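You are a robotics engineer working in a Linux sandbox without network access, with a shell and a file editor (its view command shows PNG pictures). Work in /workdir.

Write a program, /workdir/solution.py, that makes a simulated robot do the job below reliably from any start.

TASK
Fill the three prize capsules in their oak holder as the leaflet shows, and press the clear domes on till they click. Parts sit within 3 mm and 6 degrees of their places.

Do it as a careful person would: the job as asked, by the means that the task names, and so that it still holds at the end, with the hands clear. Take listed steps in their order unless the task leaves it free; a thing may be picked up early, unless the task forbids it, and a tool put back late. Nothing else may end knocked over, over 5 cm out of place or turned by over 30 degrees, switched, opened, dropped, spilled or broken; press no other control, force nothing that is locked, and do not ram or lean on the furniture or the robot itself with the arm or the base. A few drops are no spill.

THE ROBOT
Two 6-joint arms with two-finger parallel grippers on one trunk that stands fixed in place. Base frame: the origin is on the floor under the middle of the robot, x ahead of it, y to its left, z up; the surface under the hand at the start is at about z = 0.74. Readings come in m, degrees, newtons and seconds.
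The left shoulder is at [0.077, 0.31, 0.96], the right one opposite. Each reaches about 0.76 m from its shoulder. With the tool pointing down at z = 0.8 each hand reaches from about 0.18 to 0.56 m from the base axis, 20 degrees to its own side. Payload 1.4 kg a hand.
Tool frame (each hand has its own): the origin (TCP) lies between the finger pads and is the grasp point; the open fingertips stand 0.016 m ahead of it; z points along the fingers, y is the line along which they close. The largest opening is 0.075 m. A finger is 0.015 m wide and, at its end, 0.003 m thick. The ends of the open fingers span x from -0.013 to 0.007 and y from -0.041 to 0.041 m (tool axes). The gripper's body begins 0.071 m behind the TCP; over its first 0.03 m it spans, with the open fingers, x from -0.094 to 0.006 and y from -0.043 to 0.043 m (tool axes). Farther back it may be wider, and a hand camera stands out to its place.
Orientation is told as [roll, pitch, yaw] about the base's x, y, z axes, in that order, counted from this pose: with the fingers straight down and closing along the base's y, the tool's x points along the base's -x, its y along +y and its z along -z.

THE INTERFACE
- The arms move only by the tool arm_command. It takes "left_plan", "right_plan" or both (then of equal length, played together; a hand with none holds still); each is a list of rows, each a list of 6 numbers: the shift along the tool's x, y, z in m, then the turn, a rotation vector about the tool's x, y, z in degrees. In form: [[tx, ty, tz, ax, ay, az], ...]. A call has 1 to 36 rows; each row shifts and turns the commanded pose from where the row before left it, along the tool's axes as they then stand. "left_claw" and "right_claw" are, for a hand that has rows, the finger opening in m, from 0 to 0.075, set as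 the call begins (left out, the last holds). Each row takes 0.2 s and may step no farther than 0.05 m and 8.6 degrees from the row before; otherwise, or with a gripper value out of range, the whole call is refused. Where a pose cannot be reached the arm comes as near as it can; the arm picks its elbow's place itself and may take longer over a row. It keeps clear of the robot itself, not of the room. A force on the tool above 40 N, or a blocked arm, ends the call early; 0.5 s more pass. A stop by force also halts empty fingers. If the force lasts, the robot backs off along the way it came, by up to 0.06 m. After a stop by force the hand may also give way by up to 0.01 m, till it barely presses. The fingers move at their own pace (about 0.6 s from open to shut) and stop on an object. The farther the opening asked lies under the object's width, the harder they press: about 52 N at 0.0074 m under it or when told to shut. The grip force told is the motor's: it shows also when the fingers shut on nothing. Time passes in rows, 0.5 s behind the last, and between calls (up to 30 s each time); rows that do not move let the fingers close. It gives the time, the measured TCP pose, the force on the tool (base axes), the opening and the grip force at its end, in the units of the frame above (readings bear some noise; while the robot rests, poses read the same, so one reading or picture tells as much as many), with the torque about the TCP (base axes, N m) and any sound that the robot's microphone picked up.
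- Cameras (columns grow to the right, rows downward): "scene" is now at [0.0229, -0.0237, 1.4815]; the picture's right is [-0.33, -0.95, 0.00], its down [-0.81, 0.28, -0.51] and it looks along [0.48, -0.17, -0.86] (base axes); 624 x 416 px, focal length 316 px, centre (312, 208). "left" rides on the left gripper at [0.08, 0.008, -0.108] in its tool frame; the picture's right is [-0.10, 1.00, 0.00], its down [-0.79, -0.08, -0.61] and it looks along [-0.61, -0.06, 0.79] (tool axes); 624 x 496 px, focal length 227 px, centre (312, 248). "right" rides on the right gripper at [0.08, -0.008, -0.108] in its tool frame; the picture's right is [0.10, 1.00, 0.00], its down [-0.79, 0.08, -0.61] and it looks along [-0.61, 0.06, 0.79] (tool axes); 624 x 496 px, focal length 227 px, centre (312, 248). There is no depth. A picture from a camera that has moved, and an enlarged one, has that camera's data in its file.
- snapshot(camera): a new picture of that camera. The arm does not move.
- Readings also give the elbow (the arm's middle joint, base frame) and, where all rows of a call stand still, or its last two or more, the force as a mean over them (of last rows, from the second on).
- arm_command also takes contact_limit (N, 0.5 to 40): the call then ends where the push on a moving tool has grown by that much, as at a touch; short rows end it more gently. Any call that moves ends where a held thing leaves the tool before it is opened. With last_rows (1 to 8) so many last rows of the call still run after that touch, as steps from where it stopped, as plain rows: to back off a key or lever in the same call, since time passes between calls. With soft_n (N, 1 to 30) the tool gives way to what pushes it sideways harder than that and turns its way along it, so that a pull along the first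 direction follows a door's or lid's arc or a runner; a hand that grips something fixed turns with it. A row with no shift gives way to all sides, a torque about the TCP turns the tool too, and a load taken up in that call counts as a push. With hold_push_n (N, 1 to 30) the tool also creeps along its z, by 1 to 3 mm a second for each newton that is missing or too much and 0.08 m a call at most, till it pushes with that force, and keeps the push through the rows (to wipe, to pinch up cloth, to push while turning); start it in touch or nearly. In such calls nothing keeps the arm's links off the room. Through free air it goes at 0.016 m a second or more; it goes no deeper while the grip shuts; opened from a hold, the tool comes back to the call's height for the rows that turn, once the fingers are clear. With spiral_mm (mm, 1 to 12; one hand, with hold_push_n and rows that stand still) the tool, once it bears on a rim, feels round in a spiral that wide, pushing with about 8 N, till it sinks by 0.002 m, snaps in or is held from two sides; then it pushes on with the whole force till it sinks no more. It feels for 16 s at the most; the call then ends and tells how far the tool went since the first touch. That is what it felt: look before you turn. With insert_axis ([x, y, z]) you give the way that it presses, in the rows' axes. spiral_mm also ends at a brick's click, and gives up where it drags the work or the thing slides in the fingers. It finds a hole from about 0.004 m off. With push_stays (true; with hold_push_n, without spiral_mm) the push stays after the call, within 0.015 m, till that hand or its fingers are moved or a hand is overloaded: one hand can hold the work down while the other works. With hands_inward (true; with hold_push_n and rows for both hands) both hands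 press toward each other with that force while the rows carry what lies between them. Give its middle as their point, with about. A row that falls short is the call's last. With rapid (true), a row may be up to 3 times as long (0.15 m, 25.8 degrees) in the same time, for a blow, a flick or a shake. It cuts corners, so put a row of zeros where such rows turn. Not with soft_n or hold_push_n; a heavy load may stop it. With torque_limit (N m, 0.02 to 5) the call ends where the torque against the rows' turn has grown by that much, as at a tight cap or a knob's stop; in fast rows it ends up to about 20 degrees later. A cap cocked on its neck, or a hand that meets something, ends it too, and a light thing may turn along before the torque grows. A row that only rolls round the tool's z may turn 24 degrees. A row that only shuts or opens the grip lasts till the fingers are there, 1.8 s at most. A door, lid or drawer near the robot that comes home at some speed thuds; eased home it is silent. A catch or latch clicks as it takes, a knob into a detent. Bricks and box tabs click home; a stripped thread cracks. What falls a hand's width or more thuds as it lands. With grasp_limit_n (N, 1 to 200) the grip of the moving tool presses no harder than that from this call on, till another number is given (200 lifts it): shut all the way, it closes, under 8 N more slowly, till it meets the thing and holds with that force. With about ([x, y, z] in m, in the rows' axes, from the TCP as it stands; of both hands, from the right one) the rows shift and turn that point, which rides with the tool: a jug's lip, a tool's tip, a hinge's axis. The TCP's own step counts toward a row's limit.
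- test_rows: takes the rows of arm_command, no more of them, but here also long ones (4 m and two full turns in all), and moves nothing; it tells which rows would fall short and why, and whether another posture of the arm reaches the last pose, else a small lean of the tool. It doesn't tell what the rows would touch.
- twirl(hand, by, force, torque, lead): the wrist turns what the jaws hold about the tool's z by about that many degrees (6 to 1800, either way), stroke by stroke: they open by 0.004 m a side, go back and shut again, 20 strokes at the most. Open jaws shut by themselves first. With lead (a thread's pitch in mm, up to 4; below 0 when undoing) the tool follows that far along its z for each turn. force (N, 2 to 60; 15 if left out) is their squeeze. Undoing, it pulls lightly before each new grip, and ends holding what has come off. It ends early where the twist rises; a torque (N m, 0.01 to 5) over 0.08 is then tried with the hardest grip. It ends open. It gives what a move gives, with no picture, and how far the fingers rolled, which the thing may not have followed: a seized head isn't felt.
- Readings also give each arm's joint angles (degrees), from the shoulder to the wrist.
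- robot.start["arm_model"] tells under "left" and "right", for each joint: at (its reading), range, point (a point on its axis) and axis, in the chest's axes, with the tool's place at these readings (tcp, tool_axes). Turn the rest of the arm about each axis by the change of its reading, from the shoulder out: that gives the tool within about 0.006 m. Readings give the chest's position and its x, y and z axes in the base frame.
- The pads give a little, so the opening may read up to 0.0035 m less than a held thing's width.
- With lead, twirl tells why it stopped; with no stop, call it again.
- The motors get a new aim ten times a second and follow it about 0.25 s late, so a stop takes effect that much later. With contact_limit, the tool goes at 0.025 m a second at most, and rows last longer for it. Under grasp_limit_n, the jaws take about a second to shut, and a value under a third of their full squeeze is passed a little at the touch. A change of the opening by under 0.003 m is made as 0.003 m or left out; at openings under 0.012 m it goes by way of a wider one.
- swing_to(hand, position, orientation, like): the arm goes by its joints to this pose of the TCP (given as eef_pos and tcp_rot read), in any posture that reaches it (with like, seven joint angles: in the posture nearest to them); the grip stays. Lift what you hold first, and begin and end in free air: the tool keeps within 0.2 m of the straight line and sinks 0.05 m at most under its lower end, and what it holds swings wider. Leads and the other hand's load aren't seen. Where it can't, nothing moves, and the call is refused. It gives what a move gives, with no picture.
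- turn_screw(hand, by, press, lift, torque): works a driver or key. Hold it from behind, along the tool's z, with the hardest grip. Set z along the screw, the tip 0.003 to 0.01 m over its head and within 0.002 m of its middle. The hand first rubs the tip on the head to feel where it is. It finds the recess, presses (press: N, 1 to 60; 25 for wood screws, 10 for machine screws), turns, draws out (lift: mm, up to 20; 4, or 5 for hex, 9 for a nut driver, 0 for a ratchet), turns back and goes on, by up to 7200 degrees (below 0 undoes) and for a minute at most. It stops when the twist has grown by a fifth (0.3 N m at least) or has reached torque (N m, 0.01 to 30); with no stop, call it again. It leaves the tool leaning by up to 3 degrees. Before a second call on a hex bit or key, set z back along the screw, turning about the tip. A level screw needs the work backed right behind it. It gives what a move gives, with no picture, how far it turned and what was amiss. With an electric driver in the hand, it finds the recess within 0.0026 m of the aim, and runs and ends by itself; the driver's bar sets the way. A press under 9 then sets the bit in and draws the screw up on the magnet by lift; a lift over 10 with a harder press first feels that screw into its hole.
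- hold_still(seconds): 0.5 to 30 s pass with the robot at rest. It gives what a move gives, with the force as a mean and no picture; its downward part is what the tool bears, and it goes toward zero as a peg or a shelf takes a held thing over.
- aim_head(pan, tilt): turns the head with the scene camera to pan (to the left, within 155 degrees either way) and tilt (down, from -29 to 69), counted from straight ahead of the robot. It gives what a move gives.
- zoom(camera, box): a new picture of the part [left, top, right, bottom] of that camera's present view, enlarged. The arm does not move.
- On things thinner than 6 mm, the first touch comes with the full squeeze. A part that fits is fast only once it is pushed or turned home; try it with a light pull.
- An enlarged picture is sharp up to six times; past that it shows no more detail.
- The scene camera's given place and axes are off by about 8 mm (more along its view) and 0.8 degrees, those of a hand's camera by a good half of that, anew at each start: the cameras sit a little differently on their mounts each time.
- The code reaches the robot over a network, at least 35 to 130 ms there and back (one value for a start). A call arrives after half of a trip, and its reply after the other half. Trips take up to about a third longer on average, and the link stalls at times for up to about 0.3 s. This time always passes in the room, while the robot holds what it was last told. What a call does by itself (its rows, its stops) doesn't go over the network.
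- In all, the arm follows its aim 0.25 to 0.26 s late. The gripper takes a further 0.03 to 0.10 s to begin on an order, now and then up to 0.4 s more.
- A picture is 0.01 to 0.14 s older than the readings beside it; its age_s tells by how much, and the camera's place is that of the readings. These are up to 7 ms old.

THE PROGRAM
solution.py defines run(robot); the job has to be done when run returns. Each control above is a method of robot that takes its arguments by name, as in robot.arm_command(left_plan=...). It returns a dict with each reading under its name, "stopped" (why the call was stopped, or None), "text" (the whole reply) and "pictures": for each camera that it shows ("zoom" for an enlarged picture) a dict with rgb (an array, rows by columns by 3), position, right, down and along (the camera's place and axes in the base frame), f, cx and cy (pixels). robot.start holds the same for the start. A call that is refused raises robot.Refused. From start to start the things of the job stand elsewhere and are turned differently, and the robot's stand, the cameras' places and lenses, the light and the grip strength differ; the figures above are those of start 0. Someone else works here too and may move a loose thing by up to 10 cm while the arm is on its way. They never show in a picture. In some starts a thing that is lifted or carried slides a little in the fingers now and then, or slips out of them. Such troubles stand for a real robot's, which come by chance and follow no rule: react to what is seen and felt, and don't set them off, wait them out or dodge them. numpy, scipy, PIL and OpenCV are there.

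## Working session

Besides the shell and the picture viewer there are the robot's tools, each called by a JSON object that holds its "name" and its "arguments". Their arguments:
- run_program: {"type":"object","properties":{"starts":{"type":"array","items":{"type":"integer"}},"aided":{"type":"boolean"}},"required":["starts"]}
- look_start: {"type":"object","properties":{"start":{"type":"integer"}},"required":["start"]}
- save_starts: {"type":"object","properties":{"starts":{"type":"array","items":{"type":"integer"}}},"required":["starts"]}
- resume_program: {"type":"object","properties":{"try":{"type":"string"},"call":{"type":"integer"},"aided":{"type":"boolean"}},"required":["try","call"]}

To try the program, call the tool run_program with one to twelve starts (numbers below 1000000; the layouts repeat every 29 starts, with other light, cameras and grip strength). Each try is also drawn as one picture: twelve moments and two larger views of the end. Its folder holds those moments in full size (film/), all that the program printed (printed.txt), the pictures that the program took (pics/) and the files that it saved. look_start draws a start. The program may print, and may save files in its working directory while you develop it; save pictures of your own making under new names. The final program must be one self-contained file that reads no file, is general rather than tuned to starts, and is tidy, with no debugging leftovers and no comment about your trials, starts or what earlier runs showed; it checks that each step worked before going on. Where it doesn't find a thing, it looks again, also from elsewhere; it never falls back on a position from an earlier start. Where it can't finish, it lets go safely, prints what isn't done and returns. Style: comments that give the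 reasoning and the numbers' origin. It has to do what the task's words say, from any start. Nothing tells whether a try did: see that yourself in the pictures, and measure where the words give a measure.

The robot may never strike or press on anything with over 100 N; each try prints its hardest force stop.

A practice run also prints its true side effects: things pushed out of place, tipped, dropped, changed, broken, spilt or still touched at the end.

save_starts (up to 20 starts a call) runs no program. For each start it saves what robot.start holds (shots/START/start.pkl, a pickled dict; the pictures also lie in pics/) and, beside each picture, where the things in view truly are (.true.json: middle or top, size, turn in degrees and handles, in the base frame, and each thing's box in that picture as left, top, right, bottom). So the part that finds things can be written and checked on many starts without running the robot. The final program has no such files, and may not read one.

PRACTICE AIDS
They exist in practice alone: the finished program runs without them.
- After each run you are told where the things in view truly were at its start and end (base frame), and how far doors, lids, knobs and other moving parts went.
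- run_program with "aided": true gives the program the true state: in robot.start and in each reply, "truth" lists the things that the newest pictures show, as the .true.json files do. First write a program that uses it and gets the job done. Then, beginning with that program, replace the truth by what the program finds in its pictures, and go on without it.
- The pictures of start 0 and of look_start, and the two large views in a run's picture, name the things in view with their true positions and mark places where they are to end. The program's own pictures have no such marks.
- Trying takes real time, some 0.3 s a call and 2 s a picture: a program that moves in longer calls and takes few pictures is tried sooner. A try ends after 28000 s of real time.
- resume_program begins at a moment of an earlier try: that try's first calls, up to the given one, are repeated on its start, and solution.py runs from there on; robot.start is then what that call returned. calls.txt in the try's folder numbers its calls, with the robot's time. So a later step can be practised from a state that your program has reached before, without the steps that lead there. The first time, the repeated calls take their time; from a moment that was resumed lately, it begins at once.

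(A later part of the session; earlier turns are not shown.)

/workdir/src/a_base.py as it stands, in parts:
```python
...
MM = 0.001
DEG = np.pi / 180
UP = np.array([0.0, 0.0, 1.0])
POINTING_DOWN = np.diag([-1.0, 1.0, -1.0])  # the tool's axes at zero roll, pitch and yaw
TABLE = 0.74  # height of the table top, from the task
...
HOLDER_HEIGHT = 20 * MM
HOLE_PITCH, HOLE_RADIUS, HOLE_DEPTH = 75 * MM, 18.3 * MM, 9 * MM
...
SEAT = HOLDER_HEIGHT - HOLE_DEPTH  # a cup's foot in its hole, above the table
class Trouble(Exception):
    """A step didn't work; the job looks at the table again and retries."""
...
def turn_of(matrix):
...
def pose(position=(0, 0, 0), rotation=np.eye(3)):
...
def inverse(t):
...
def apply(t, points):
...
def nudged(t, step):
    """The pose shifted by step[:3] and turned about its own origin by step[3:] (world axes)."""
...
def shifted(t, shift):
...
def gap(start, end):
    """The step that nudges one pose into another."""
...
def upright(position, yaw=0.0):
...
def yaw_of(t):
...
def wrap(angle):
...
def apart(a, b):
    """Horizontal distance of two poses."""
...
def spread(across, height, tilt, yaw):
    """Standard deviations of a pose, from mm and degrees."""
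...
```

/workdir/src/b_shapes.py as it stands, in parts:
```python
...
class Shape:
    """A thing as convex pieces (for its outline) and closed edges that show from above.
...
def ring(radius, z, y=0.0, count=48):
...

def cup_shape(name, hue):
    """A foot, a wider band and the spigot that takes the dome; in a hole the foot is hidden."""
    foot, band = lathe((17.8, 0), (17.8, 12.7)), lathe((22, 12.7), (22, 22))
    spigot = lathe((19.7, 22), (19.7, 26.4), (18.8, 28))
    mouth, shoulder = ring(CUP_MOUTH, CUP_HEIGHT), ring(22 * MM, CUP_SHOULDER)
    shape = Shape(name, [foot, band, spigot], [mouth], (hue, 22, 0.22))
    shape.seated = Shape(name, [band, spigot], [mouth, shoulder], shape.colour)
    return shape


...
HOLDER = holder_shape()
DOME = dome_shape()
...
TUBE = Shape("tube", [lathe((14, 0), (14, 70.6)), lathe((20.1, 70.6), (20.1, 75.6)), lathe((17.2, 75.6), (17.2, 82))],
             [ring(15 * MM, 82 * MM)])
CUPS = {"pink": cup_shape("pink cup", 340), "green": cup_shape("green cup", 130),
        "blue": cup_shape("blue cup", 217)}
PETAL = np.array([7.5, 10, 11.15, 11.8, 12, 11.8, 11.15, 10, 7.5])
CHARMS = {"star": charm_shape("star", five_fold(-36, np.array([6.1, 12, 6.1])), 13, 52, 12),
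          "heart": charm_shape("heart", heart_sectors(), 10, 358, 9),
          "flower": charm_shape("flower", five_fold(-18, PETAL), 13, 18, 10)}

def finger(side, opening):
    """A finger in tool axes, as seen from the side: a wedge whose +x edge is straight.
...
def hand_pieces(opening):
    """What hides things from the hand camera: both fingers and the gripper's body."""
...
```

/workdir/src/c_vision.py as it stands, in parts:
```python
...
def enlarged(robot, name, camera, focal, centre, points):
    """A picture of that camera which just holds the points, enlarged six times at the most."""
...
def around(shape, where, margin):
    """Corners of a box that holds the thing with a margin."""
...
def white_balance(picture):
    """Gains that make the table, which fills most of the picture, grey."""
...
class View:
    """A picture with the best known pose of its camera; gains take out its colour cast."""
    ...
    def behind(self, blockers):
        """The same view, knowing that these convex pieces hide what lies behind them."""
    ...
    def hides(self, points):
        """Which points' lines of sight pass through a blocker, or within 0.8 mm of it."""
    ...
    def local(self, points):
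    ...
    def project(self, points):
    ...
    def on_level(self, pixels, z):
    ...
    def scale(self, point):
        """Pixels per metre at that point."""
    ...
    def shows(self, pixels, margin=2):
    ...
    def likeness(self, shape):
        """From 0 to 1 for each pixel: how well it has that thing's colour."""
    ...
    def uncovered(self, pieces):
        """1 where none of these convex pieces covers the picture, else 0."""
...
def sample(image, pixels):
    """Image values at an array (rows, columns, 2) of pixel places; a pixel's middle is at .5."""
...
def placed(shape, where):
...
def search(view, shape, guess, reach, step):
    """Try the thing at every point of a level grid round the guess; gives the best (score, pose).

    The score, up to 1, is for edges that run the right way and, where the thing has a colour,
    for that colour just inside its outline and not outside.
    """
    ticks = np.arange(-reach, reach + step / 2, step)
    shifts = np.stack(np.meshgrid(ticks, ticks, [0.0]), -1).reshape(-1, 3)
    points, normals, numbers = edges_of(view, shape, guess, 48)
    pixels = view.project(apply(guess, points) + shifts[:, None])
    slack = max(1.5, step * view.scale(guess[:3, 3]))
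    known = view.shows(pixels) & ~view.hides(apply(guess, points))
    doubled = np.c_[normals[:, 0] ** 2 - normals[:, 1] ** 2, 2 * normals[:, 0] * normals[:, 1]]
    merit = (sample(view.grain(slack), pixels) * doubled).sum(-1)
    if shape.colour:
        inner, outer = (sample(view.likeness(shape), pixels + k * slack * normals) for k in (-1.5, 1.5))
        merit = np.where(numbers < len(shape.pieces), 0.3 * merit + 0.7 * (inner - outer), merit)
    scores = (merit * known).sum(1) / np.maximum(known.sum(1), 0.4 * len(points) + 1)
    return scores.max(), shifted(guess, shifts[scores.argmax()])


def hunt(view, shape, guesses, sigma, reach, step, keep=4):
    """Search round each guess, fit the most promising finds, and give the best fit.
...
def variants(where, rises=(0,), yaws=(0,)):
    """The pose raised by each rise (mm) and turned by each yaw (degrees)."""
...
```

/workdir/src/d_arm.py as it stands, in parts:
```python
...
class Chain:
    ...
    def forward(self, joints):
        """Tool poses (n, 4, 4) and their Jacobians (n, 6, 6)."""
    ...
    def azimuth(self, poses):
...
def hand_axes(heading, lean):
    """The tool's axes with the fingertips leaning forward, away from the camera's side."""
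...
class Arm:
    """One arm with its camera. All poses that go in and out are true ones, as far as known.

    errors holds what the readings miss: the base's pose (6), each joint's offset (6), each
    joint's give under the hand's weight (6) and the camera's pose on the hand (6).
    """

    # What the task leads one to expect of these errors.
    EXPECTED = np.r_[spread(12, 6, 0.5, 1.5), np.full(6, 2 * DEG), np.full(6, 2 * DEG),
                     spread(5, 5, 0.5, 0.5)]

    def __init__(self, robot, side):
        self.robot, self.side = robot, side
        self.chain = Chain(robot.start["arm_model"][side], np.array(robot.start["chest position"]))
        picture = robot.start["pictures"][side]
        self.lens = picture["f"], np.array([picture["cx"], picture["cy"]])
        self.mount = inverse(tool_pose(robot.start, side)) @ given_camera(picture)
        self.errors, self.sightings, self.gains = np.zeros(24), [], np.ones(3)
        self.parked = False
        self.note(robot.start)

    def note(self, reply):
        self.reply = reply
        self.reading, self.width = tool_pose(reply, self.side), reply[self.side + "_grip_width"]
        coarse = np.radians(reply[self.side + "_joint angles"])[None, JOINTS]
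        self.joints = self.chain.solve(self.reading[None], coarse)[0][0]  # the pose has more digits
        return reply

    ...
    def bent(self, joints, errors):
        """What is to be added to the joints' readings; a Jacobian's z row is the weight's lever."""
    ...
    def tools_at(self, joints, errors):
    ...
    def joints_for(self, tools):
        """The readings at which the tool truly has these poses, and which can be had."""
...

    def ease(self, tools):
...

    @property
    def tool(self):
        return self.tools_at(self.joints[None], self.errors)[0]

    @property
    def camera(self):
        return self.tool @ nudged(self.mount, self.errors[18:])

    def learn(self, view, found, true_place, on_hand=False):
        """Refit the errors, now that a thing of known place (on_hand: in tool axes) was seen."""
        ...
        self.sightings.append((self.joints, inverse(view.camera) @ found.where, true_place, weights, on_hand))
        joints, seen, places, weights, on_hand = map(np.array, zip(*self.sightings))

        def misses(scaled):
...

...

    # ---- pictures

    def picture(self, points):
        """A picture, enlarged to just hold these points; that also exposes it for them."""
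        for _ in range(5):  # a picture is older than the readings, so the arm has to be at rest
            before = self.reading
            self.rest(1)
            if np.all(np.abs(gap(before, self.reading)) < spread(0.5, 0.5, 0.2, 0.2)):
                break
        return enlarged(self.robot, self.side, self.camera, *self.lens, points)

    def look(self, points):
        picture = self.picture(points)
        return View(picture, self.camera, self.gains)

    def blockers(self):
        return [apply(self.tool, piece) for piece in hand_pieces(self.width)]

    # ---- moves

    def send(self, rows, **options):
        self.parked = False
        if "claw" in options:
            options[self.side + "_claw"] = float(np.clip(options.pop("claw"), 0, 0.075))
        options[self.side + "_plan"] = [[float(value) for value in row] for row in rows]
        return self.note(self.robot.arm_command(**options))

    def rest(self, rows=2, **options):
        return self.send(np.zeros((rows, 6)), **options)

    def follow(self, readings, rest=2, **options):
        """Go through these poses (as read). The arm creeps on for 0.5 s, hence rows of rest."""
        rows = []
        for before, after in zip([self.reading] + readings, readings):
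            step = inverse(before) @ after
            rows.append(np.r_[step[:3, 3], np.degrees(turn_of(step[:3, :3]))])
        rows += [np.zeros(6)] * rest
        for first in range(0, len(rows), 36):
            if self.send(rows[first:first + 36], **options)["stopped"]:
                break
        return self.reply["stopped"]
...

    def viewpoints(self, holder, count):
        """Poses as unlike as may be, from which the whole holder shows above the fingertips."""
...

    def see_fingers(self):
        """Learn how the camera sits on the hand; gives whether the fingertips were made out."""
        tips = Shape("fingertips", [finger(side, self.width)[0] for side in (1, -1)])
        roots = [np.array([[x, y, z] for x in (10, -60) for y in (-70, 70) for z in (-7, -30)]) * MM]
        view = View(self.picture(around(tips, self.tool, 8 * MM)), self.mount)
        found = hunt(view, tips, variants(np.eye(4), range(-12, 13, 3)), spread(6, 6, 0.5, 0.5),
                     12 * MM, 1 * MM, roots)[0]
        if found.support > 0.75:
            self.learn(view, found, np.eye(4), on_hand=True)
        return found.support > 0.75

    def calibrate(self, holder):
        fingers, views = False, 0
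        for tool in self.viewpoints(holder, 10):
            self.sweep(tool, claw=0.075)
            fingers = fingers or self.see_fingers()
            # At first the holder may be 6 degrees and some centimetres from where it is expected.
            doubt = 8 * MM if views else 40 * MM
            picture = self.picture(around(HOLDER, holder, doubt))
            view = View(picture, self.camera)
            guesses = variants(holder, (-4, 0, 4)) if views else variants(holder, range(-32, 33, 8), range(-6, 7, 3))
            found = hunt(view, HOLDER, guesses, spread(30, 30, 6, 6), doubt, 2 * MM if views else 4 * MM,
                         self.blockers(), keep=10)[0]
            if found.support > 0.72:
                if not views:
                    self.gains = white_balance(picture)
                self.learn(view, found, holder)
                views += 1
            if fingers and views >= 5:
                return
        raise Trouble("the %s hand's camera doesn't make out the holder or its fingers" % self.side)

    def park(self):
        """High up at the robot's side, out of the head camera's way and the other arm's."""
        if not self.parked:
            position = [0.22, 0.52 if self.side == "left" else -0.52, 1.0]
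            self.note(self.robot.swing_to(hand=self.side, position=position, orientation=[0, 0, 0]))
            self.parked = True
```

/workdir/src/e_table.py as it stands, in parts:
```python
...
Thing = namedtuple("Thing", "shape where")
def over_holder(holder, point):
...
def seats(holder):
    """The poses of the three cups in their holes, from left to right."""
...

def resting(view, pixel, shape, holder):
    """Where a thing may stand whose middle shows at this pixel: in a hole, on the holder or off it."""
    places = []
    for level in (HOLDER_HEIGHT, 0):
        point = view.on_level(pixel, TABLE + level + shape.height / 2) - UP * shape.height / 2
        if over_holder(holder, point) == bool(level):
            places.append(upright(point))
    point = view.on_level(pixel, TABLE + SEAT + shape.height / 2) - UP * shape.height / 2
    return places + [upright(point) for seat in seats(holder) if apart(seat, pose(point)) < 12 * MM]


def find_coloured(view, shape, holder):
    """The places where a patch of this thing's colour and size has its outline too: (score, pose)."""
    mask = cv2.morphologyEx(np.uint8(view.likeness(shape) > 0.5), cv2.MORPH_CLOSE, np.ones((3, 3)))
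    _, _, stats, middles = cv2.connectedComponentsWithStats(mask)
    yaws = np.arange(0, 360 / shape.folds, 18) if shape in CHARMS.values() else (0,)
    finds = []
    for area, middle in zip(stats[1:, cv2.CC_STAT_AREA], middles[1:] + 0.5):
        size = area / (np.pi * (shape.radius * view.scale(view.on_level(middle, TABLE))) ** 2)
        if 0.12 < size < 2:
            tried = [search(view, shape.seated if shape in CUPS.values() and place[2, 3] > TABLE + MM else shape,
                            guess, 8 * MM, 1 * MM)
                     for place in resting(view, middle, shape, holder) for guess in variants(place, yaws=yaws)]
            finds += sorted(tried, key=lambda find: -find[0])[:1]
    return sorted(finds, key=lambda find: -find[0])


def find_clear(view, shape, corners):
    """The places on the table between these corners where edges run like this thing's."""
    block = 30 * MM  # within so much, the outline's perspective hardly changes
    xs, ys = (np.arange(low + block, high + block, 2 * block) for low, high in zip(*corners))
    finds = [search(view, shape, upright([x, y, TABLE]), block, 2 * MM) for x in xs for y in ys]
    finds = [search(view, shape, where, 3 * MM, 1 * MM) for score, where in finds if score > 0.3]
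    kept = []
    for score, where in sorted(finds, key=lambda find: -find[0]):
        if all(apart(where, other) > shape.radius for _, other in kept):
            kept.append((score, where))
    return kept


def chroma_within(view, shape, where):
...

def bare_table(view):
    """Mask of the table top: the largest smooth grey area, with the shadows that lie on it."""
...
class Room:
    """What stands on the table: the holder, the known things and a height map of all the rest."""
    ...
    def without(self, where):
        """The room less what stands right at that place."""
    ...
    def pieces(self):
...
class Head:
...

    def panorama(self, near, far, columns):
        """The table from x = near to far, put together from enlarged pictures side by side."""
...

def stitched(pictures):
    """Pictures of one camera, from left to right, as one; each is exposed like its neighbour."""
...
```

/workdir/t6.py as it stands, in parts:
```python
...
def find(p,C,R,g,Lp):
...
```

```bash
cd /workdir && python3 - <<'EOF'
p='src/b_shapes.py'; s=open(p).read()
s=s.replace('def cup_shape(name, hue):','def cup_shape(name, hue, hue_range):').replace('(hue, 22, 0.22))','(hue, hue_range, 0.22))')
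s=s.replace('''CUPS = {"pink": cup_shape("pink cup", 340), "green": cup_shape("green cup", 130),
        "blue": cup_shape("blue cup", 217)}''','''CUPS = {"pink": cup_shape("pink cup", 338, 16), "blue": cup_shape("blue cup", 217, 22),
        "green": cup_shape("green cup", 126, 17)}  # the dispenser's catch cup has hue 148''')
s=s.replace('13, 52, 12)','13, 49, 10)').replace('10, 358, 9)','10, 357, 9)').replace('13, 18, 10)','13, 20, 10)')
open(p,'w').write(s)

p='src/c_vision.py'; s=open(p).read()
s=s.replace('''    known = view.shows(pixels) & ~view.hides(apply(guess, points))
''','''    depth = view.local(guess[:3, 3])[2]
    in_front = [piece for piece in view.blockers if view.local(piece)[:, 2].min() < depth]
    known = view.shows(pixels) * sample(view.uncovered(in_front), pixels)
''')
open(p,'w').write(s)

p='src/e_table.py'; s=open(p).read()
a=s.index('def resting('); b=s.index('def bare_table(')
s=s[:a]+'''def resting(view, pixel, shape, holder):
    """Where a thing may stand whose middle shows at this pixel: in a hole, else on or off the holder."""
    foot = {level: upright(view.on_level(pixel, TABLE + level + shape.height / 2) - UP * shape.height / 2)
            for level in (0, SEAT, HOLDER_HEIGHT)}
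    if any(apart(seat, foot[SEAT]) < 12 * MM for seat in seats(holder)):
        return foot[SEAT]
    return foot[HOLDER_HEIGHT if over_holder(holder, foot[HOLDER_HEIGHT][:3, 3]) else 0]


def showing(shape, where):
    """The model that fits a thing at that height: a cup in a hole doesn't show its foot."""
    in_hole = abs(where[2, 3] - TABLE - SEAT) < HOLE_DEPTH / 2
    return shape.seated if in_hole and shape in CUPS.values() else shape


def coloured_finds(view, shape, holder):
    """The places where a patch of this thing's colour and size has its outline too: (score, pose)."""
    mask = cv2.morphologyEx(np.uint8(view.likeness(shape) > 0.5), cv2.MORPH_CLOSE, np.ones((3, 3)))
    _, _, stats, middles = cv2.connectedComponentsWithStats(mask)
    yaws = np.arange(0, 360 / shape.folds, 18) if shape in CHARMS.values() else (0,)
    finds = []
    for area, middle in zip(stats[1:, cv2.CC_STAT_AREA], middles[1:] + 0.5):
        place = resting(view, middle, shape, holder)
        if 0.12 < area / (np.pi * (shape.radius * view.scale(place[:3, 3])) ** 2) < 2:
            seen = view if place[2, 3] < TABLE + MM else view.behind([])
            finds.append(max((search(seen, showing(shape, place), guess, 8 * MM, 1 * MM)
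                              for guess in variants(place, yaws=yaws)), key=lambda find: find[0]))
    return finds


def round_finds(view, near, far):
    """The places on the table where grey edges run like a dome's: (score, pose)."""
    block = 30 * MM  # within so much, the outline's perspective hardly changes
    blocks = [upright([x, y, TABLE]) for x in np.arange(near + block, far + block, 2 * block)
              for y in np.arange(-0.6, 0.61, 2 * block)]
    finds = [search(view, DOME, where, block, 2 * MM) for where in blocks]
    finds = [search(view, DOME, where, 3 * MM, 1 * MM) for score, where in finds if score > 0.3]
    kept = []
    for score, where in sorted(finds, key=lambda find: -find[0]):
        grey = np.median(sample(view.chroma, view.project(apply(where, DOME.pieces[1]))[None])) < 0.2
        if grey and all(apart(where, other) > 1.5 * DOME.radius for _, other in kept):
            kept.append((score, where))
    return kept


'''+s[b:]
a=s.index('    def panorama('); b=s.index('def stitched(')
s=s[:a]+'''    def panorama(self, near, far):
        """The table from x = near to far, put together from two enlarged pictures."""
        ends = apply(inverse(self.camera), [[near, 0, TABLE], [far, 0, TABLE]])
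        top, bottom = np.sort(ends[:, 1] / ends[:, 2])  # as tangents, like the width
        width = 1.49 * (bottom - top)  # a picture is half again as wide as it is high
        halves = [[[start, top, 1], [start + width, bottom, 1]] for start in (0.01 - width, -0.01)]
        pictures = [self.picture(apply(self.camera, corners)) for corners in halves]
        return View(stitched(pictures), self.camera, white_balance(pictures[0]))

    def survey(self, near, far, known, sought, doubted):
        """The room, with the known things, the sought ones that show, and the domes on the table.

        doubted are things that a closer look has shown not to be there.
        """
        view = self.panorama(near, far)
        ground = np.float32(np.maximum(bare_table(view), 1 - view.uncovered(placed(HOLDER, self.holder))))
        things = list(known)

        def credit(shape, score, where):
            """The leaflets show the same things; the real ones have the table all round them."""
            surround = view.project(apply(where, ring(shape.radius + 12 * MM, shape.height / 2)))
            share = sample(ground, surround[None]).mean()
            taken = things + [thing for thing in doubted if thing.shape is shape]
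            free = all(apart(where, other) > max(shape.radius, taker.radius) for taker, other in taken)
            return score * min(1, share / 0.8) * free

        for shape in sought:
            hidden = view.behind(placed(HOLDER, self.holder))
            finds = [(credit(shape, *find), find[1]) for find in coloured_finds(hidden, shape, self.holder)]
            score, where = max(finds, key=lambda find: find[0], default=(0, None))
            if score > 0.3:
                things.append(Thing(shape, where))
        hidden = view.behind(placed(HOLDER, self.holder) + [p for thing in things for p in placed(*thing)])
        for score, where in round_finds(hidden, near, far):
            # A collar 76 mm up shows where a dome's middle would.
            foot = view.on_level(view.project(where[:3, 3] + UP * 12 * MM), TABLE + 76 * MM) - UP * 76 * MM
            tube_score, tube = search(hidden, TUBE, upright(foot), 8 * MM, 1 * MM)
            if tube_score > max(0.6, score - 0.1):
                things.append(Thing(TUBE, tube))
            elif credit(DOME, score, where) > 0.5 and sum(thing.shape is DOME for thing in things) < 3:
                things.append(Thing(DOME, where))
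        return Room(view, self.holder, things)


'''+s[b:]
open(p,'w').write(s)

p='src/d_arm.py'; s=open(p).read()
s=s.replace('''        self.parked = False
        self.note(robot.start)
''','''        self.parked, self.clicks = False, 0
        self.note(robot.start)
''')
s=s.replace('''                     spread(5, 5, 0.5, 0.5)]
''','''                     spread(5, 5, 0.5, 0.5)]
    # N m per radian: a joint's torque over its lag behind the command, as the readings give them.
    STIFFNESS = np.array([80, 80, 80, 10, 10, 10])
''')
s=s.replace('''        self.reply = reply
''','''        self.reply = reply
        self.clicks += any(line.startswith("heard") and ("snap" in line or "click" in line)
                           for line in reply.get("text", "").splitlines())
''')
s=s.replace('''    @property
    def camera(self):
        return self.tool @ nudged(self.mount, self.errors[18:])
''','''    @property
    def eye(self):
        """The camera's pose on the hand."""
        return nudged(self.mount, self.errors[18:])

    @property
    def camera(self):
        return self.tool @ self.eye
''')
a=s.index('    # ---- pictures'); 
s=s[:a]+'''    # ---- pictures

    def picture(self, points, still=False):
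        """A picture, enlarged to just hold these points; that also exposes it for them."""
        for _ in range(0 if still else 5):  # a picture is older than the readings, so the arm has to rest
            before = self.reading
            self.note(self.robot.hold_still(seconds=0.5))
            if np.all(np.abs(gap(before, self.reading)) < spread(0.5, 0.5, 0.2, 0.2)):
                break
        return enlarged(self.robot, self.side, self.camera, *self.lens, points)

    def look(self, points, blockers=(), still=False):
        return self.view(self.picture(points, still), blockers)

    def view(self, picture, blockers=()):
        hand = [apply(self.tool, piece) for piece in hand_pieces(self.width)]
        return View(picture, self.camera, self.gains).behind(hand + list(blockers))

    # ---- moves

    def send(self, poses, rest=2, claw=None, **options):
        """Command the steps between these poses (as read). The arm creeps on for 0.5 s, hence rest."""
        steps = [inverse(before) @ after for before, after in zip(poses, poses[1:])]
        rows = [[*map(float, step[:3, 3]), *map(float, np.degrees(turn_of(step[:3, :3])))] for step in steps]
        rows += [[0] * 6] * rest
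        if claw is not None:
            options[self.side + "_claw"] = float(np.clip(claw, 0, 0.075))
        self.parked = False
        for first in range(0, len(rows), 36):
            reply = self.note(self.robot.arm_command(**{self.side + "_plan": rows[first:first + 36]}, **options))
            if reply["stopped"]:
                raise Trouble("the %s arm was stopped: %s" % (self.side, reply["stopped"]))

    def open(self, width):
        self.send([], rest=4, claw=width)

    def close(self, force):
        self.send([], rest=7, claw=0, grasp_limit_n=force)  # under a limit the jaws take a second

    def route(self, start, end, pace):
        """Joint angles, a set for each row, that go gently from start to end by pace a row at most."""
        tools = self.chain.forward(np.linspace(start, end, 11))[0]
        steps = np.array([gap(before, after) for before, after in zip(tools, tools[1:])])
        rows = max(np.linalg.norm(steps[:, :3], axis=1).max() / pace, np.linalg.norm(steps[:, 3:], axis=1).max() / (7 * DEG))
        share = np.linspace(0, 1, int(1.5 * 10 * rows) + 2)[:, None]
        return start + (end - start) * share ** 2 * (3 - 2 * share)

    def reach(self, tools):
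        joints, reached = self.joints_for(np.array(tools))
        if not reached.all():
            raise Trouble("the %s arm doesn't reach" % self.side)
        return joints

    def sweep(self, tool, pace=35 * MM, **options):
        """To the pose by the joints' shortest way, which keeps them all in range."""
        self.send(list(self.chain.forward(self.route(self.joints, self.reach([tool])[0], pace))[0]), **options)

    def line(self, tool, pace=15 * MM, **options):
        """Straight to the pose, by pace a row at most."""
        way = gap(self.reading, self.chain.forward(self.reach([tool]))[0][0])
        count = int(max(np.linalg.norm(way[:3]) / pace, np.linalg.norm(way[3:]) / (5 * DEG))) + 1
        self.send([nudged(self.reading, way * k / count) for k in range(count + 1)], **options)

    def settle(self, tool, across=1 * MM, height=1.5 * MM):
        """Bring the tool to within so much of the pose; gives False if something is in its way.

        Friction leaves it short of its aim, so what is left is commanded again. Turning back in
        height takes 7 mm of command; twice as much without effect means a touch, of some 4 N.
        """
        lag = np.zeros(3)
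        for k in range(20):
            before = self.tool
            miss = gap(before, tool)
            if np.hypot(*miss[:2]) < across * (1 + k / 20) and abs(miss[2]) < height * (1 + k / 20):
                break
            miss[2] *= abs(miss[2]) > height / 2
            self.line(nudged(before, 0.85 * miss), pace=4 * MM)
            lag += 0.85 * miss[:3] - gap(before, self.tool)[:3]
            if np.linalg.norm(lag) > 15 * MM:
                self.line(shifted(self.tool, -0.7 * lag))
                return False
        return True

    def press(self, point, forces):
        """Push straight down on a point of the held thing with each force in turn, till it clicks.

        The joints are springs. A command straight down would push outward too, with half the
        force, so each joint is wound up by just the torque that the straight push asks of it.
        """
        start, wound, clicks = self.joints, np.zeros(6), self.clicks
        lever = point - self.tool[:3, 3]
        for force in forces:
            read, true = self.chain.forward(np.array([self.joints, self.joints + self.bent(self.joints[None], self.errors)[0]]))[1]
            felt = -np.r_[self.reply[self.side + "_mean force"], self.reply[self.side + "_wrist_torque"]]
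            wanted = np.r_[-UP * force, np.cross(lever, -UP * force)]
            more = 0.85 * (true.T @ wanted - read.T @ felt) / self.STIFFNESS
            self.send(list(self.chain.forward(self.route(start + wound, start + wound + more, 6 * MM))[0]), rest=3)
            wound += more
            if self.clicks > clicks:
                break
        self.send(list(self.chain.forward(self.route(start + wound, start, 15 * MM))[0]))

    # ---- calibration

'''+s[s.index('    def viewpoints('):]
a=s.index('    def see_fingers(')
s=s[:a]+'''    def see_fingers(self):
        """Learn how the camera sits on the hand; gives whether the fingertips were made out."""
        tips = Shape("fingertips", [finger(side, self.width)[0] for side in (1, -1)])
        roots = np.array([[x, y, z] for x in (10, -60) for y in (-70, 70) for z in (-7, -30)]) * MM
        view = View(self.picture(around(tips, self.tool, 8 * MM)), self.mount).behind([roots])
        found = hunt(view, tips, variants(np.eye(4), range(-12, 13, 3)), spread(6, 6, 0.5, 0.5), 12 * MM, 1 * MM)
        if found.support > 0.75:
            self.learn(view, found, np.eye(4), on_hand=True)
        return found.support > 0.75

    def calibrate(self, room):
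        fingers, views, holder = False, 0, room.holder
        things = [piece for thing in room.things for piece in placed(*thing)]
        for tool in self.viewpoints(holder, 12):
            self.sweep(tool, claw=0.075)
            fingers = fingers or self.see_fingers()
            # At first the holder may be 6 degrees and some centimetres from where it is expected.
            doubt, step = (10 * MM, 2 * MM) if views else (40 * MM, 4 * MM)
            picture = self.picture(around(HOLDER, holder, doubt))
            guesses = variants(holder, (-5, 0, 5)) if views else variants(holder, range(-32, 33, 8), range(-6, 7, 3))
            view = self.view(picture, things if views else ())
            found = hunt(view, HOLDER, guesses, spread(30, 30, 6, 6), doubt, step, keep=10)
            if found.support > 0.75:
                if not views:
                    self.gains = white_balance(picture)
                self.learn(view, found, holder)
                views += 1
            if fingers and views >= 5:
                return
        raise Trouble("the %s hand's camera doesn't make out the holder or its fingers" % self.side)

    def park(self):
        """High up at the robot's side, out of the head camera's way and the other arm's."""
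        if not self.parked:
            self.sweep(pose([0.22, 0.52 if self.side == "left" else -0.52, 1.0], POINTING_DOWN))
            self.parked = True


'''
s=s.replace('''        joints, seen, places, weights, on_hand = map''','''        joints, seen, places, weights, on_hand = map''')
open(p,'w').write(s)
EOF
cat > src/f_plan.py <<'EOF'
# ---------------------------------------------------------------- grasps

# tip: height of the fingertips over the part's foot; touch: of the middle of the gripped wall.
# A cup is gripped by its band, with the tips 4 mm above the holder when it is in its hole.
# The forces hold these parts of a few grams firmly and squash them by about a millimetre.
Grip = namedtuple("Grip", "tip touch spare force")
GRIPS = {DOME: Grip(3 * MM, 8 * MM, 14 * MM, 25),
         **{cup: Grip(13 * MM, 18 * MM, 14 * MM, 25) for cup in CUPS.values()},
         **{charm: Grip(3 * MM, 7 * MM, 14 * MM, 14) for charm in CHARMS.values()}}
LEANS = np.arange(8, 45, 4) * DEG  # a lean lengthens the reach; past 45 the camera meets the table
HOVER = 35 * MM  # this far above its grasp, the hand clears the part and sees it well


def grasp(shape, lean):
    """The tool's pose in the axes of a part that it grips at heading 0.

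    The fingers are wedges of 42 degrees; the part's axis goes through the wedge's middle.
    """
    axes, grip = hand_axes(0, lean), GRIPS[shape]
    near, far = np.array([[6, 0, 16.5], [-5, 0, 16.5]]) * MM @ axes.T  # the tip's two corners
    z = grip.tip - min(near[2], far[2])
    front = far[0] + (grip.touch - z - far[2]) * np.tan(42 * DEG - lean)
    back = near[0] - (grip.touch - z - near[2]) * np.tan(lean)
    return pose([-(front + back) / 2, 0, z], axes)


def width_across(shape, headings):
    """How wide the part is between fingers at these headings (in its own axes)."""
    return np.ptp(shape.points[:, :2] @ np.array([-np.sin(headings), np.cos(headings)]), axis=0)


def hand_points(opening):
    """Points all over the hand, in tool axes, and how much room each needs besides."""
    fingers = [(1 - share) * piece[:4] + share * piece[4:] for side in (1, -1)
               for piece in finger(side, opening)[:3] for share in (0, 0.5)]
    fingers = np.vstack(fingers + [(cut[:2] + cut[2:]) / 2 for cut in fingers])
    body = np.array([[x, y, z] for x in (-94, -45, 6) for y in (-45, 0, 45) for z in (-65, -100)]) * MM
    camera = np.array([[45, 0, -113], [85, 8, -113], [85, -8, -113]]) * MM
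    return np.vstack([fingers, body, camera]), np.repeat([0, 6 * MM, 28 * MM], [len(fingers), len(body), len(camera)])


def hand_clearance(room, tools, opening, load=np.zeros((0, 3))):
    """For each pose, how near the hand and its load (points in tool axes) come to anything."""
    points, needs = hand_points(opening)
    points = np.vstack([points, load]) @ tools[:, :3, :3].transpose(0, 2, 1) + tools[:, None, :3, 3]
    return (room.clearance(points) - np.r_[needs, np.zeros(len(load))]).min(1)


def awkwardness(arm, room, shape, where, headings, opening):
    """A cost for each lean (rows) and heading (columns) of the hand with the part at this place.

    A cost of 1 is what 12 degrees to a joint's stop, or 3 mm to the next thing, is worth.
    """
    tools = np.array([upright(where[:3, 3], heading) @ grasp(shape, lean) for lean in LEANS for heading in headings])
    ease = arm.ease(np.vstack([tools, tools + pose(UP * 0.06) - np.eye(4)])).reshape(2, -1).min(0)
    clearance = hand_clearance(room.without(where), tools, opening) / MM
    cost = (12 * DEG / ease) ** 2 + 9 / np.maximum(clearance, 0.7) ** 2 + 10 * np.maximum(0.7 - clearance, 0)
    cost = np.where(ease > 2 * DEG, cost, np.inf).reshape(len(LEANS), len(headings))
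    # The arm is calibrated round a lean of 20 degrees and a straight wrist.
    twist = wrap(headings - arm.chain.azimuth(where))
    return cost + ((LEANS[:, None] - 20 * DEG) / (16 * DEG)) ** 2 + (twist / (80 * DEG)) ** 2


# One way to take a part and put it down: hold is the tool's pose in the part's axes, goal the
# part's pose where it is put.
Plan = namedtuple("Plan", "cost arm hold opening goal")


def plan_with(arm, room, thing, goal):
    """The least awkward way for this arm to take the thing to the goal; the lean stays the same."""
    shape, where = thing
    fan = np.arange(-110, 111, 10) * DEG
    taking, putting = arm.chain.azimuth(where) + fan, arm.chain.azimuth(goal) + fan
    extra = 0
    if shape in CHARMS.values():
        # Flat pads turn a charm till it lies with its narrow way between them.
        ways = np.arange(0, 360, 2) * DEG
        widths = width_across(shape, ways)
        steady = ways[(widths <= np.roll(widths, 1)) & (widths < np.roll(widths, -1))]
        taking = yaw_of(where) + steady
        # What is left of the turn has to be made up by turning the cup.
        extra = np.abs(wrap(putting - steady[:, None] - yaw_of(goal))) / (40 * DEG)
        extra = extra + (width_across(shape, steady)[:, None] - widths.min()) / (3 * MM)
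    widths = width_across(shape, taking - yaw_of(where))
    opening = widths.max() + GRIPS[shape].spare
    costs = (awkwardness(arm, room, shape, where, taking, opening)[:, :, None] + extra
             + awkwardness(arm, room, shape, goal, putting, opening - 4 * MM)[:, None, :])
    lean, take, put = np.unravel_index(costs.argmin(), costs.shape)
    heading = taking[take] - yaw_of(where)
    return Plan(costs.min(), arm, upright([0, 0, 0], heading) @ grasp(shape, LEANS[lean]),
                widths[take] + GRIPS[shape].spare, upright(goal[:3, 3], putting[put] - heading))


def best_plan(arms, room, thing, goal):
    return min((plan_with(arm, room, thing, goal) for arm in arms), key=lambda plan: plan.cost)


def free_spot(arms, room, reacher=None):
    """A place on the table with room all round, which both arms (or the given one) reach well."""
    spots = np.array([[x, y, TABLE] for x in np.arange(0.26, 0.46, 0.01) for y in np.arange(-0.4, 0.41, 0.01)])
    bases = np.array([arm.chain.points[0, :2] for arm in ([reacher] if reacher else arms)])
    stretch = np.abs(np.linalg.norm(spots[:, None, :2] - bases, axis=2) - 0.42).max(1)
    return upright(spots[(np.minimum(room.clearance(spots), 0.07) - 0.3 * stretch).argmax()], yaw_of(room.holder))


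def travel(arm, room, tool, opening, load=np.zeros((0, 3))):
    """Up as far as need be, across, and down to the pose.

    On the move the arm is up to a centimetre off its path; twice that is kept clear.
    """
    here = arm.tool
    for level in np.arange(min(here[2, 3], tool[2, 3]), TABLE + 0.25, 0.01):
        ends = [shifted(end, UP * max(level - end[2, 3], 0)) for end in (here, tool)]
        way = arm.tools_at(np.linspace(*arm.joints_for(np.array(ends))[0], 25), arm.errors)
        needed = np.minimum(np.minimum(*(np.linalg.norm(way[:, :2, 3] - end[:2, 3], axis=1) for end in ends)) / 3, 20 * MM)
        if np.all(hand_clearance(room, way, opening, load) > needed) and way[:, 2, 3].min() > level - 15 * MM:
            break
    if ends[0][2, 3] > here[2, 3] + 2 * MM:
        arm.line(ends[0], rest=0)
    arm.sweep(ends[1], **({"pace": 25 * MM} if len(load) else {"claw": opening}))
    if ends[1][2, 3] > tool[2, 3] + 2 * MM:
        arm.line(tool)


EOF
```

```text
(no output)
```

```bash
cd /workdir && ls . src dev && wc -l src/*.py && cat src/a_base.py src/b_shapes.py
```

```text
.:
dev
mont.py
pics
runs
shots
solution.py
src
start0
t1.py
t10.py
t11.py
t12.py
t13.py
t14.py
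t15.py
t16.py
t17.py
t18.py
t19.py
t2.py
t20.py
t21.py
t22.py
t23.py
t24.py
t25.py
t26.py
t27.py
t28.py
t29.py
t3.py
t30.py
t31.py
t4.py
t5.py
t6.py
t7.py
t8.py
t9.py
tab.py
tmp

dev:
build.sh
ex1.py
ex2.py
ex3.py
ex4.py
ex5.py
ex6.py
ex7.py
exc.py
kin.py
mv.py
see.py
util.py
vis0.py

src:
a_base.py
b_shapes.py
c_vision.py
d_arm.py
e_table.py
f_plan.py
  109 src/a_base.py
  121 src/b_shapes.py
  330 src/c_vision.py
  311 src/d_arm.py
  214 src/e_table.py
  124 src/f_plan.py
 1209 total
"""Fill three prize capsules in their oak holder and click the domes on.

The head camera maps the table, with the holder as its yardstick. The arms' readings are
degrees off, so each arm is calibrated by looking at the holder, and every grasp and every
fit is aimed with the hand camera, which sees part, fingers and holder in one picture.
Lengths are in m and angles in radians unless a name or comment says otherwise.
"""
import copy
from collections import Counter, namedtuple

import cv2
import numpy as np
from scipy.optimize import least_squares
from scipy.spatial import ConvexHull
from scipy.spatial.transform import Rotation

MM = 0.001
DEG = np.pi / 180
UP = np.array([0.0, 0.0, 1.0])
POINTING_DOWN = np.diag([-1.0, 1.0, -1.0])  # the tool's axes at zero roll, pitch and yaw
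TABLE = 0.74  # height of the table top, from the task

# The leaflet, from left to right as one faces the holder's label: cup colour and its charm.
# It shows each charm in the middle of its cup, with the loop pointing away from the label.
LEAFLET = (("pink", "star"), ("green", "heart"), ("blue", "flower"))

# Sizes of the holder and the parts, measured in enlarged pictures.
HOLDER_HALF = (36.3 * MM, 125.3 * MM)
HOLDER_HEIGHT = 20 * MM
HOLE_PITCH, HOLE_RADIUS, HOLE_DEPTH = 75 * MM, 18.3 * MM, 9 * MM
CUP_HEIGHT, CUP_SHOULDER, CUP_FLOOR, CUP_MOUTH = 28 * MM, 22 * MM, 3 * MM, 17.9 * MM
SEAT = HOLDER_HEIGHT - HOLE_DEPTH  # a cup's foot in its hole, above the table


class Trouble(Exception):
    """A step didn't work; the job looks at the table again and retries."""


# ---------------------------------------------------------------- poses (4 x 4 matrices)

def turn(vector):
    """Rotation matrix of a rotation vector."""
    return cv2.Rodrigues(np.asarray(vector, float))[0]


def turn_of(matrix):
    return Rotation.from_matrix(matrix).as_rotvec()


def pose(position=(0, 0, 0), rotation=np.eye(3)):
    result = np.eye(4)
    result[:3, :3], result[:3, 3] = rotation, position
    return result


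def inverse(t):
    return pose(-t[:3, :3].T @ t[:3, 3], t[:3, :3].T)


def apply(t, points):
    return np.asarray(points) @ t[:3, :3].T + t[:3, 3]


def nudged(t, step):
    """The pose shifted by step[:3] and turned about its own origin by step[3:] (world axes)."""
    return pose(t[:3, 3] + step[:3], turn(step[3:]) @ t[:3, :3])


def shifted(t, shift):
    return pose(t[:3, 3] + shift, t[:3, :3])


def gap(start, end):
    """The step that nudges one pose into another."""
    return np.r_[end[:3, 3] - start[:3, 3], turn_of(end[:3, :3] @ start[:3, :3].T)]


def upright(position, yaw=0.0):
    return pose(position, turn(UP * yaw))


def yaw_of(t):
    return np.arctan2(t[1, 0], t[0, 0])


def tilt_of(t):
    return np.arccos(np.clip(t[2, 2], -1, 1))


def wrap(angle):
    return (angle + np.pi) % (2 * np.pi) - np.pi


def apart(a, b):
    """Horizontal distance of two poses."""
    return np.linalg.norm(a[:2, 3] - b[:2, 3])


def spread(across, height, tilt, yaw):
    """Standard deviations of a pose, from mm and degrees."""
    return np.array([across * MM, across * MM, height * MM, tilt * DEG, tilt * DEG, yaw * DEG])


def tool_pose(reply, side):
    """The TCP's pose as the motors read it."""
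    angles = Rotation.from_euler("xyz", reply[side + "_tcp_rot"], degrees=True)
    return pose(reply[side + "_eef_pos"], angles.as_matrix() @ POINTING_DOWN)


# ---------------------------------------------------------------- shapes

class Shape:
    """A thing as convex pieces (for its outline) and closed edges that show from above.

    The origin lies in the middle of its foot. colour is (hue, its range, least chroma), the
    hue in degrees after white balance. signs tells for each piece and crease whether it is
    whiter (1) or darker (-1) inside; clear pieces don't hide each other.
    """

    def __init__(self, name, pieces, creases=(), colour=None, signs=None, clear=False):
        self.name, self.pieces, self.creases = name, pieces, creases
        self.colour, self.signs, self.clear = colour, signs, clear
        self.points = np.vstack(pieces)
        self.height = self.points[:, 2].max()
        self.radius = np.hypot(self.points[:, 0], self.points[:, 1]).max()


def ring(radius, z, y=0.0, count=48):
    angle = np.linspace(0, 2 * np.pi, count, endpoint=False)
    return np.c_[radius * np.cos(angle), y + radius * np.sin(angle), np.full(count, z)]


def lathe(*profile):
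    """A convex round piece from (radius, height) pairs in mm."""
    return np.vstack([ring(r * MM, z * MM) for r, z in profile])


def holder_shape():
    top = np.array([[x * HOLDER_HALF[0], y * HOLDER_HALF[1], HOLDER_HEIGHT]
                    for x, y in ((-1, -1), (1, -1), (1, 1), (-1, 1))])
    holes = [ring(HOLE_RADIUS, HOLDER_HEIGHT, k * HOLE_PITCH) for k in (1, 0, -1)]
    return Shape("holder", [np.vstack([top, top - UP * 18.2 * MM])], [top] + holes)


def cup_shape(name, hue, hue_range):
    """A foot, a wider band and the spigot that takes the dome; in a hole the foot is hidden."""
    foot, band = lathe((17.8, 0), (17.8, 12.7)), lathe((22, 12.7), (22, 22))
    spigot = lathe((19.7, 22), (19.7, 26.4), (18.8, 28))
    mouth, shoulder = ring(CUP_MOUTH, CUP_HEIGHT), ring(22 * MM, CUP_SHOULDER)
    shape = Shape(name, [foot, band, spigot], [mouth], (hue, hue_range, 0.22))
    shape.seated = Shape(name, [band, spigot], [mouth, shoulder], shape.colour)
    return shape


def dome_shape():
    """A short tube under a flattened half ball.

    On the table its inner wall shows through the outer one; off it, its rim is a white ring.
    """
    angles = np.linspace(0, 88 * DEG, 14)
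    walls = [lathe((r, 0), *zip(r * np.cos(angles), 11.5 + (top - 11.5) * np.sin(angles)))
             for r, top in ((22, 28), (19.8, 26.7))]
    shape = Shape("dome", walls, clear=True)
    shape.lifted = Shape("dome", walls[:1], [ring(22 * MM, 0), ring(20 * MM, 0)], signs=(1, 1, -1), clear=True)
    return shape


def charm_shape(name, sectors, loop, hue, hue_range):
    """A puffy charm: its outline (convex sectors, mm, loop toward +x) shrinks to both faces."""
    layers = ((0, 0.79), (2.9, 1), (9.1, 1), (12, 0.79))
    pieces = [np.vstack([np.c_[sector * scale, np.full(len(sector), z)] for z, scale in layers]) * MM
              for sector in sectors]
    shape = Shape(name, pieces, (), (hue, hue_range, 0.3))
    shape.loop = np.array([loop, 0, 6]) * MM
    shape.folds = 5 if len(sectors) == 5 else 1  # so many ways round it has the same outline
    return shape


def five_fold(first, radii):
    """Five like sectors; the radii (mm) spread evenly over 72 degrees from the first angle on."""
    return [np.vstack([[0, 0], np.c_[radii * np.cos(a), radii * np.sin(a)]])
            for a in (np.linspace(first + 72 * k, first + 72 * (k + 1), len(radii)) * DEG for k in range(5))]


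def heart_sectors(width=0.72, length=0.79, middle=2.0):
    """The common heart curve, cut where it is hollow."""
    t = np.linspace(0, np.pi, 25)
    x = (13 * np.cos(t) - 5 * np.cos(2 * t) - 2 * np.cos(3 * t) - np.cos(4 * t)) * length + middle
    half = np.c_[x, 16 * np.sin(t) ** 3 * width]
    return [np.vstack([[0, 0], part * [1, side]]) for side in (1, -1)
            for part in (half[:18], half[17:21], half[20:])]


HOLDER = holder_shape()
DOME = dome_shape()
# The dispenser's clear tube is no part of the job, but it is tall and its collar looks like a dome.
TUBE = Shape("tube", [lathe((14, 0), (14, 70.6)), lathe((20.1, 70.6), (20.1, 75.6)), lathe((17.2, 75.6), (17.2, 82))],
             [ring(15 * MM, 82 * MM)])
CUPS = {"pink": cup_shape("pink cup", 338, 16), "blue": cup_shape("blue cup", 217, 22),
        "green": cup_shape("green cup", 126, 17)}  # the dispenser's catch cup has hue 148
PETAL = np.array([7.5, 10, 11.15, 11.8, 12, 11.8, 11.15, 10, 7.5])
CHARMS = {"star": charm_shape("star", five_fold(-36, np.array([6.1, 12, 6.1])), 13, 49, 10),
          "heart": charm_shape("heart", heart_sectors(), 10, 357, 9),
          "flower": charm_shape("flower", five_fold(-18, PETAL), 13, 20, 10)}


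def finger(side, opening):
    """A finger in tool axes, as seen from the side: a wedge whose +x edge is straight.

    Each row is a cut: z, the slanting edge's x and the thickness, in mm.
    """
    cuts = ((16.5, -5, 2.9), (-10, -28, 7.6), (-37, -56, 18), (-50, -92, 24), (-71, -92, 24))
    corners = [np.array([[x, side * (opening / MM / 2 + y), z] for x in (6, far) for y in (0, thick)])
               for z, far, thick in cuts]
    return [np.vstack(pair) * MM for pair in zip(corners, corners[1:])]


def hand_pieces(opening):
    """What hides things from the hand camera: both fingers and the gripper's body."""
    body = np.array([[x, y, z] for x in (6, -94) for y in (-50, 50) for z in (-62, -90)]) * MM
    return finger(1, opening) + finger(-1, opening) + [body]


def rim_pieces(cup):
    """A flat collar round the mouth of a cup at this pose: it hides what the cup's wall hides."""
    inner, outer = (ring(radius, CUP_HEIGHT, count=16) for radius in (CUP_MOUTH + 0.8 * MM, 60 * MM))
    sectors = np.stack([inner, outer, np.roll(inner, 1, 0), np.roll(outer, 1, 0)], 1)
    return [apply(cup, np.vstack([sector, sector - UP * 0.2 * MM])) for sector in sectors]
```

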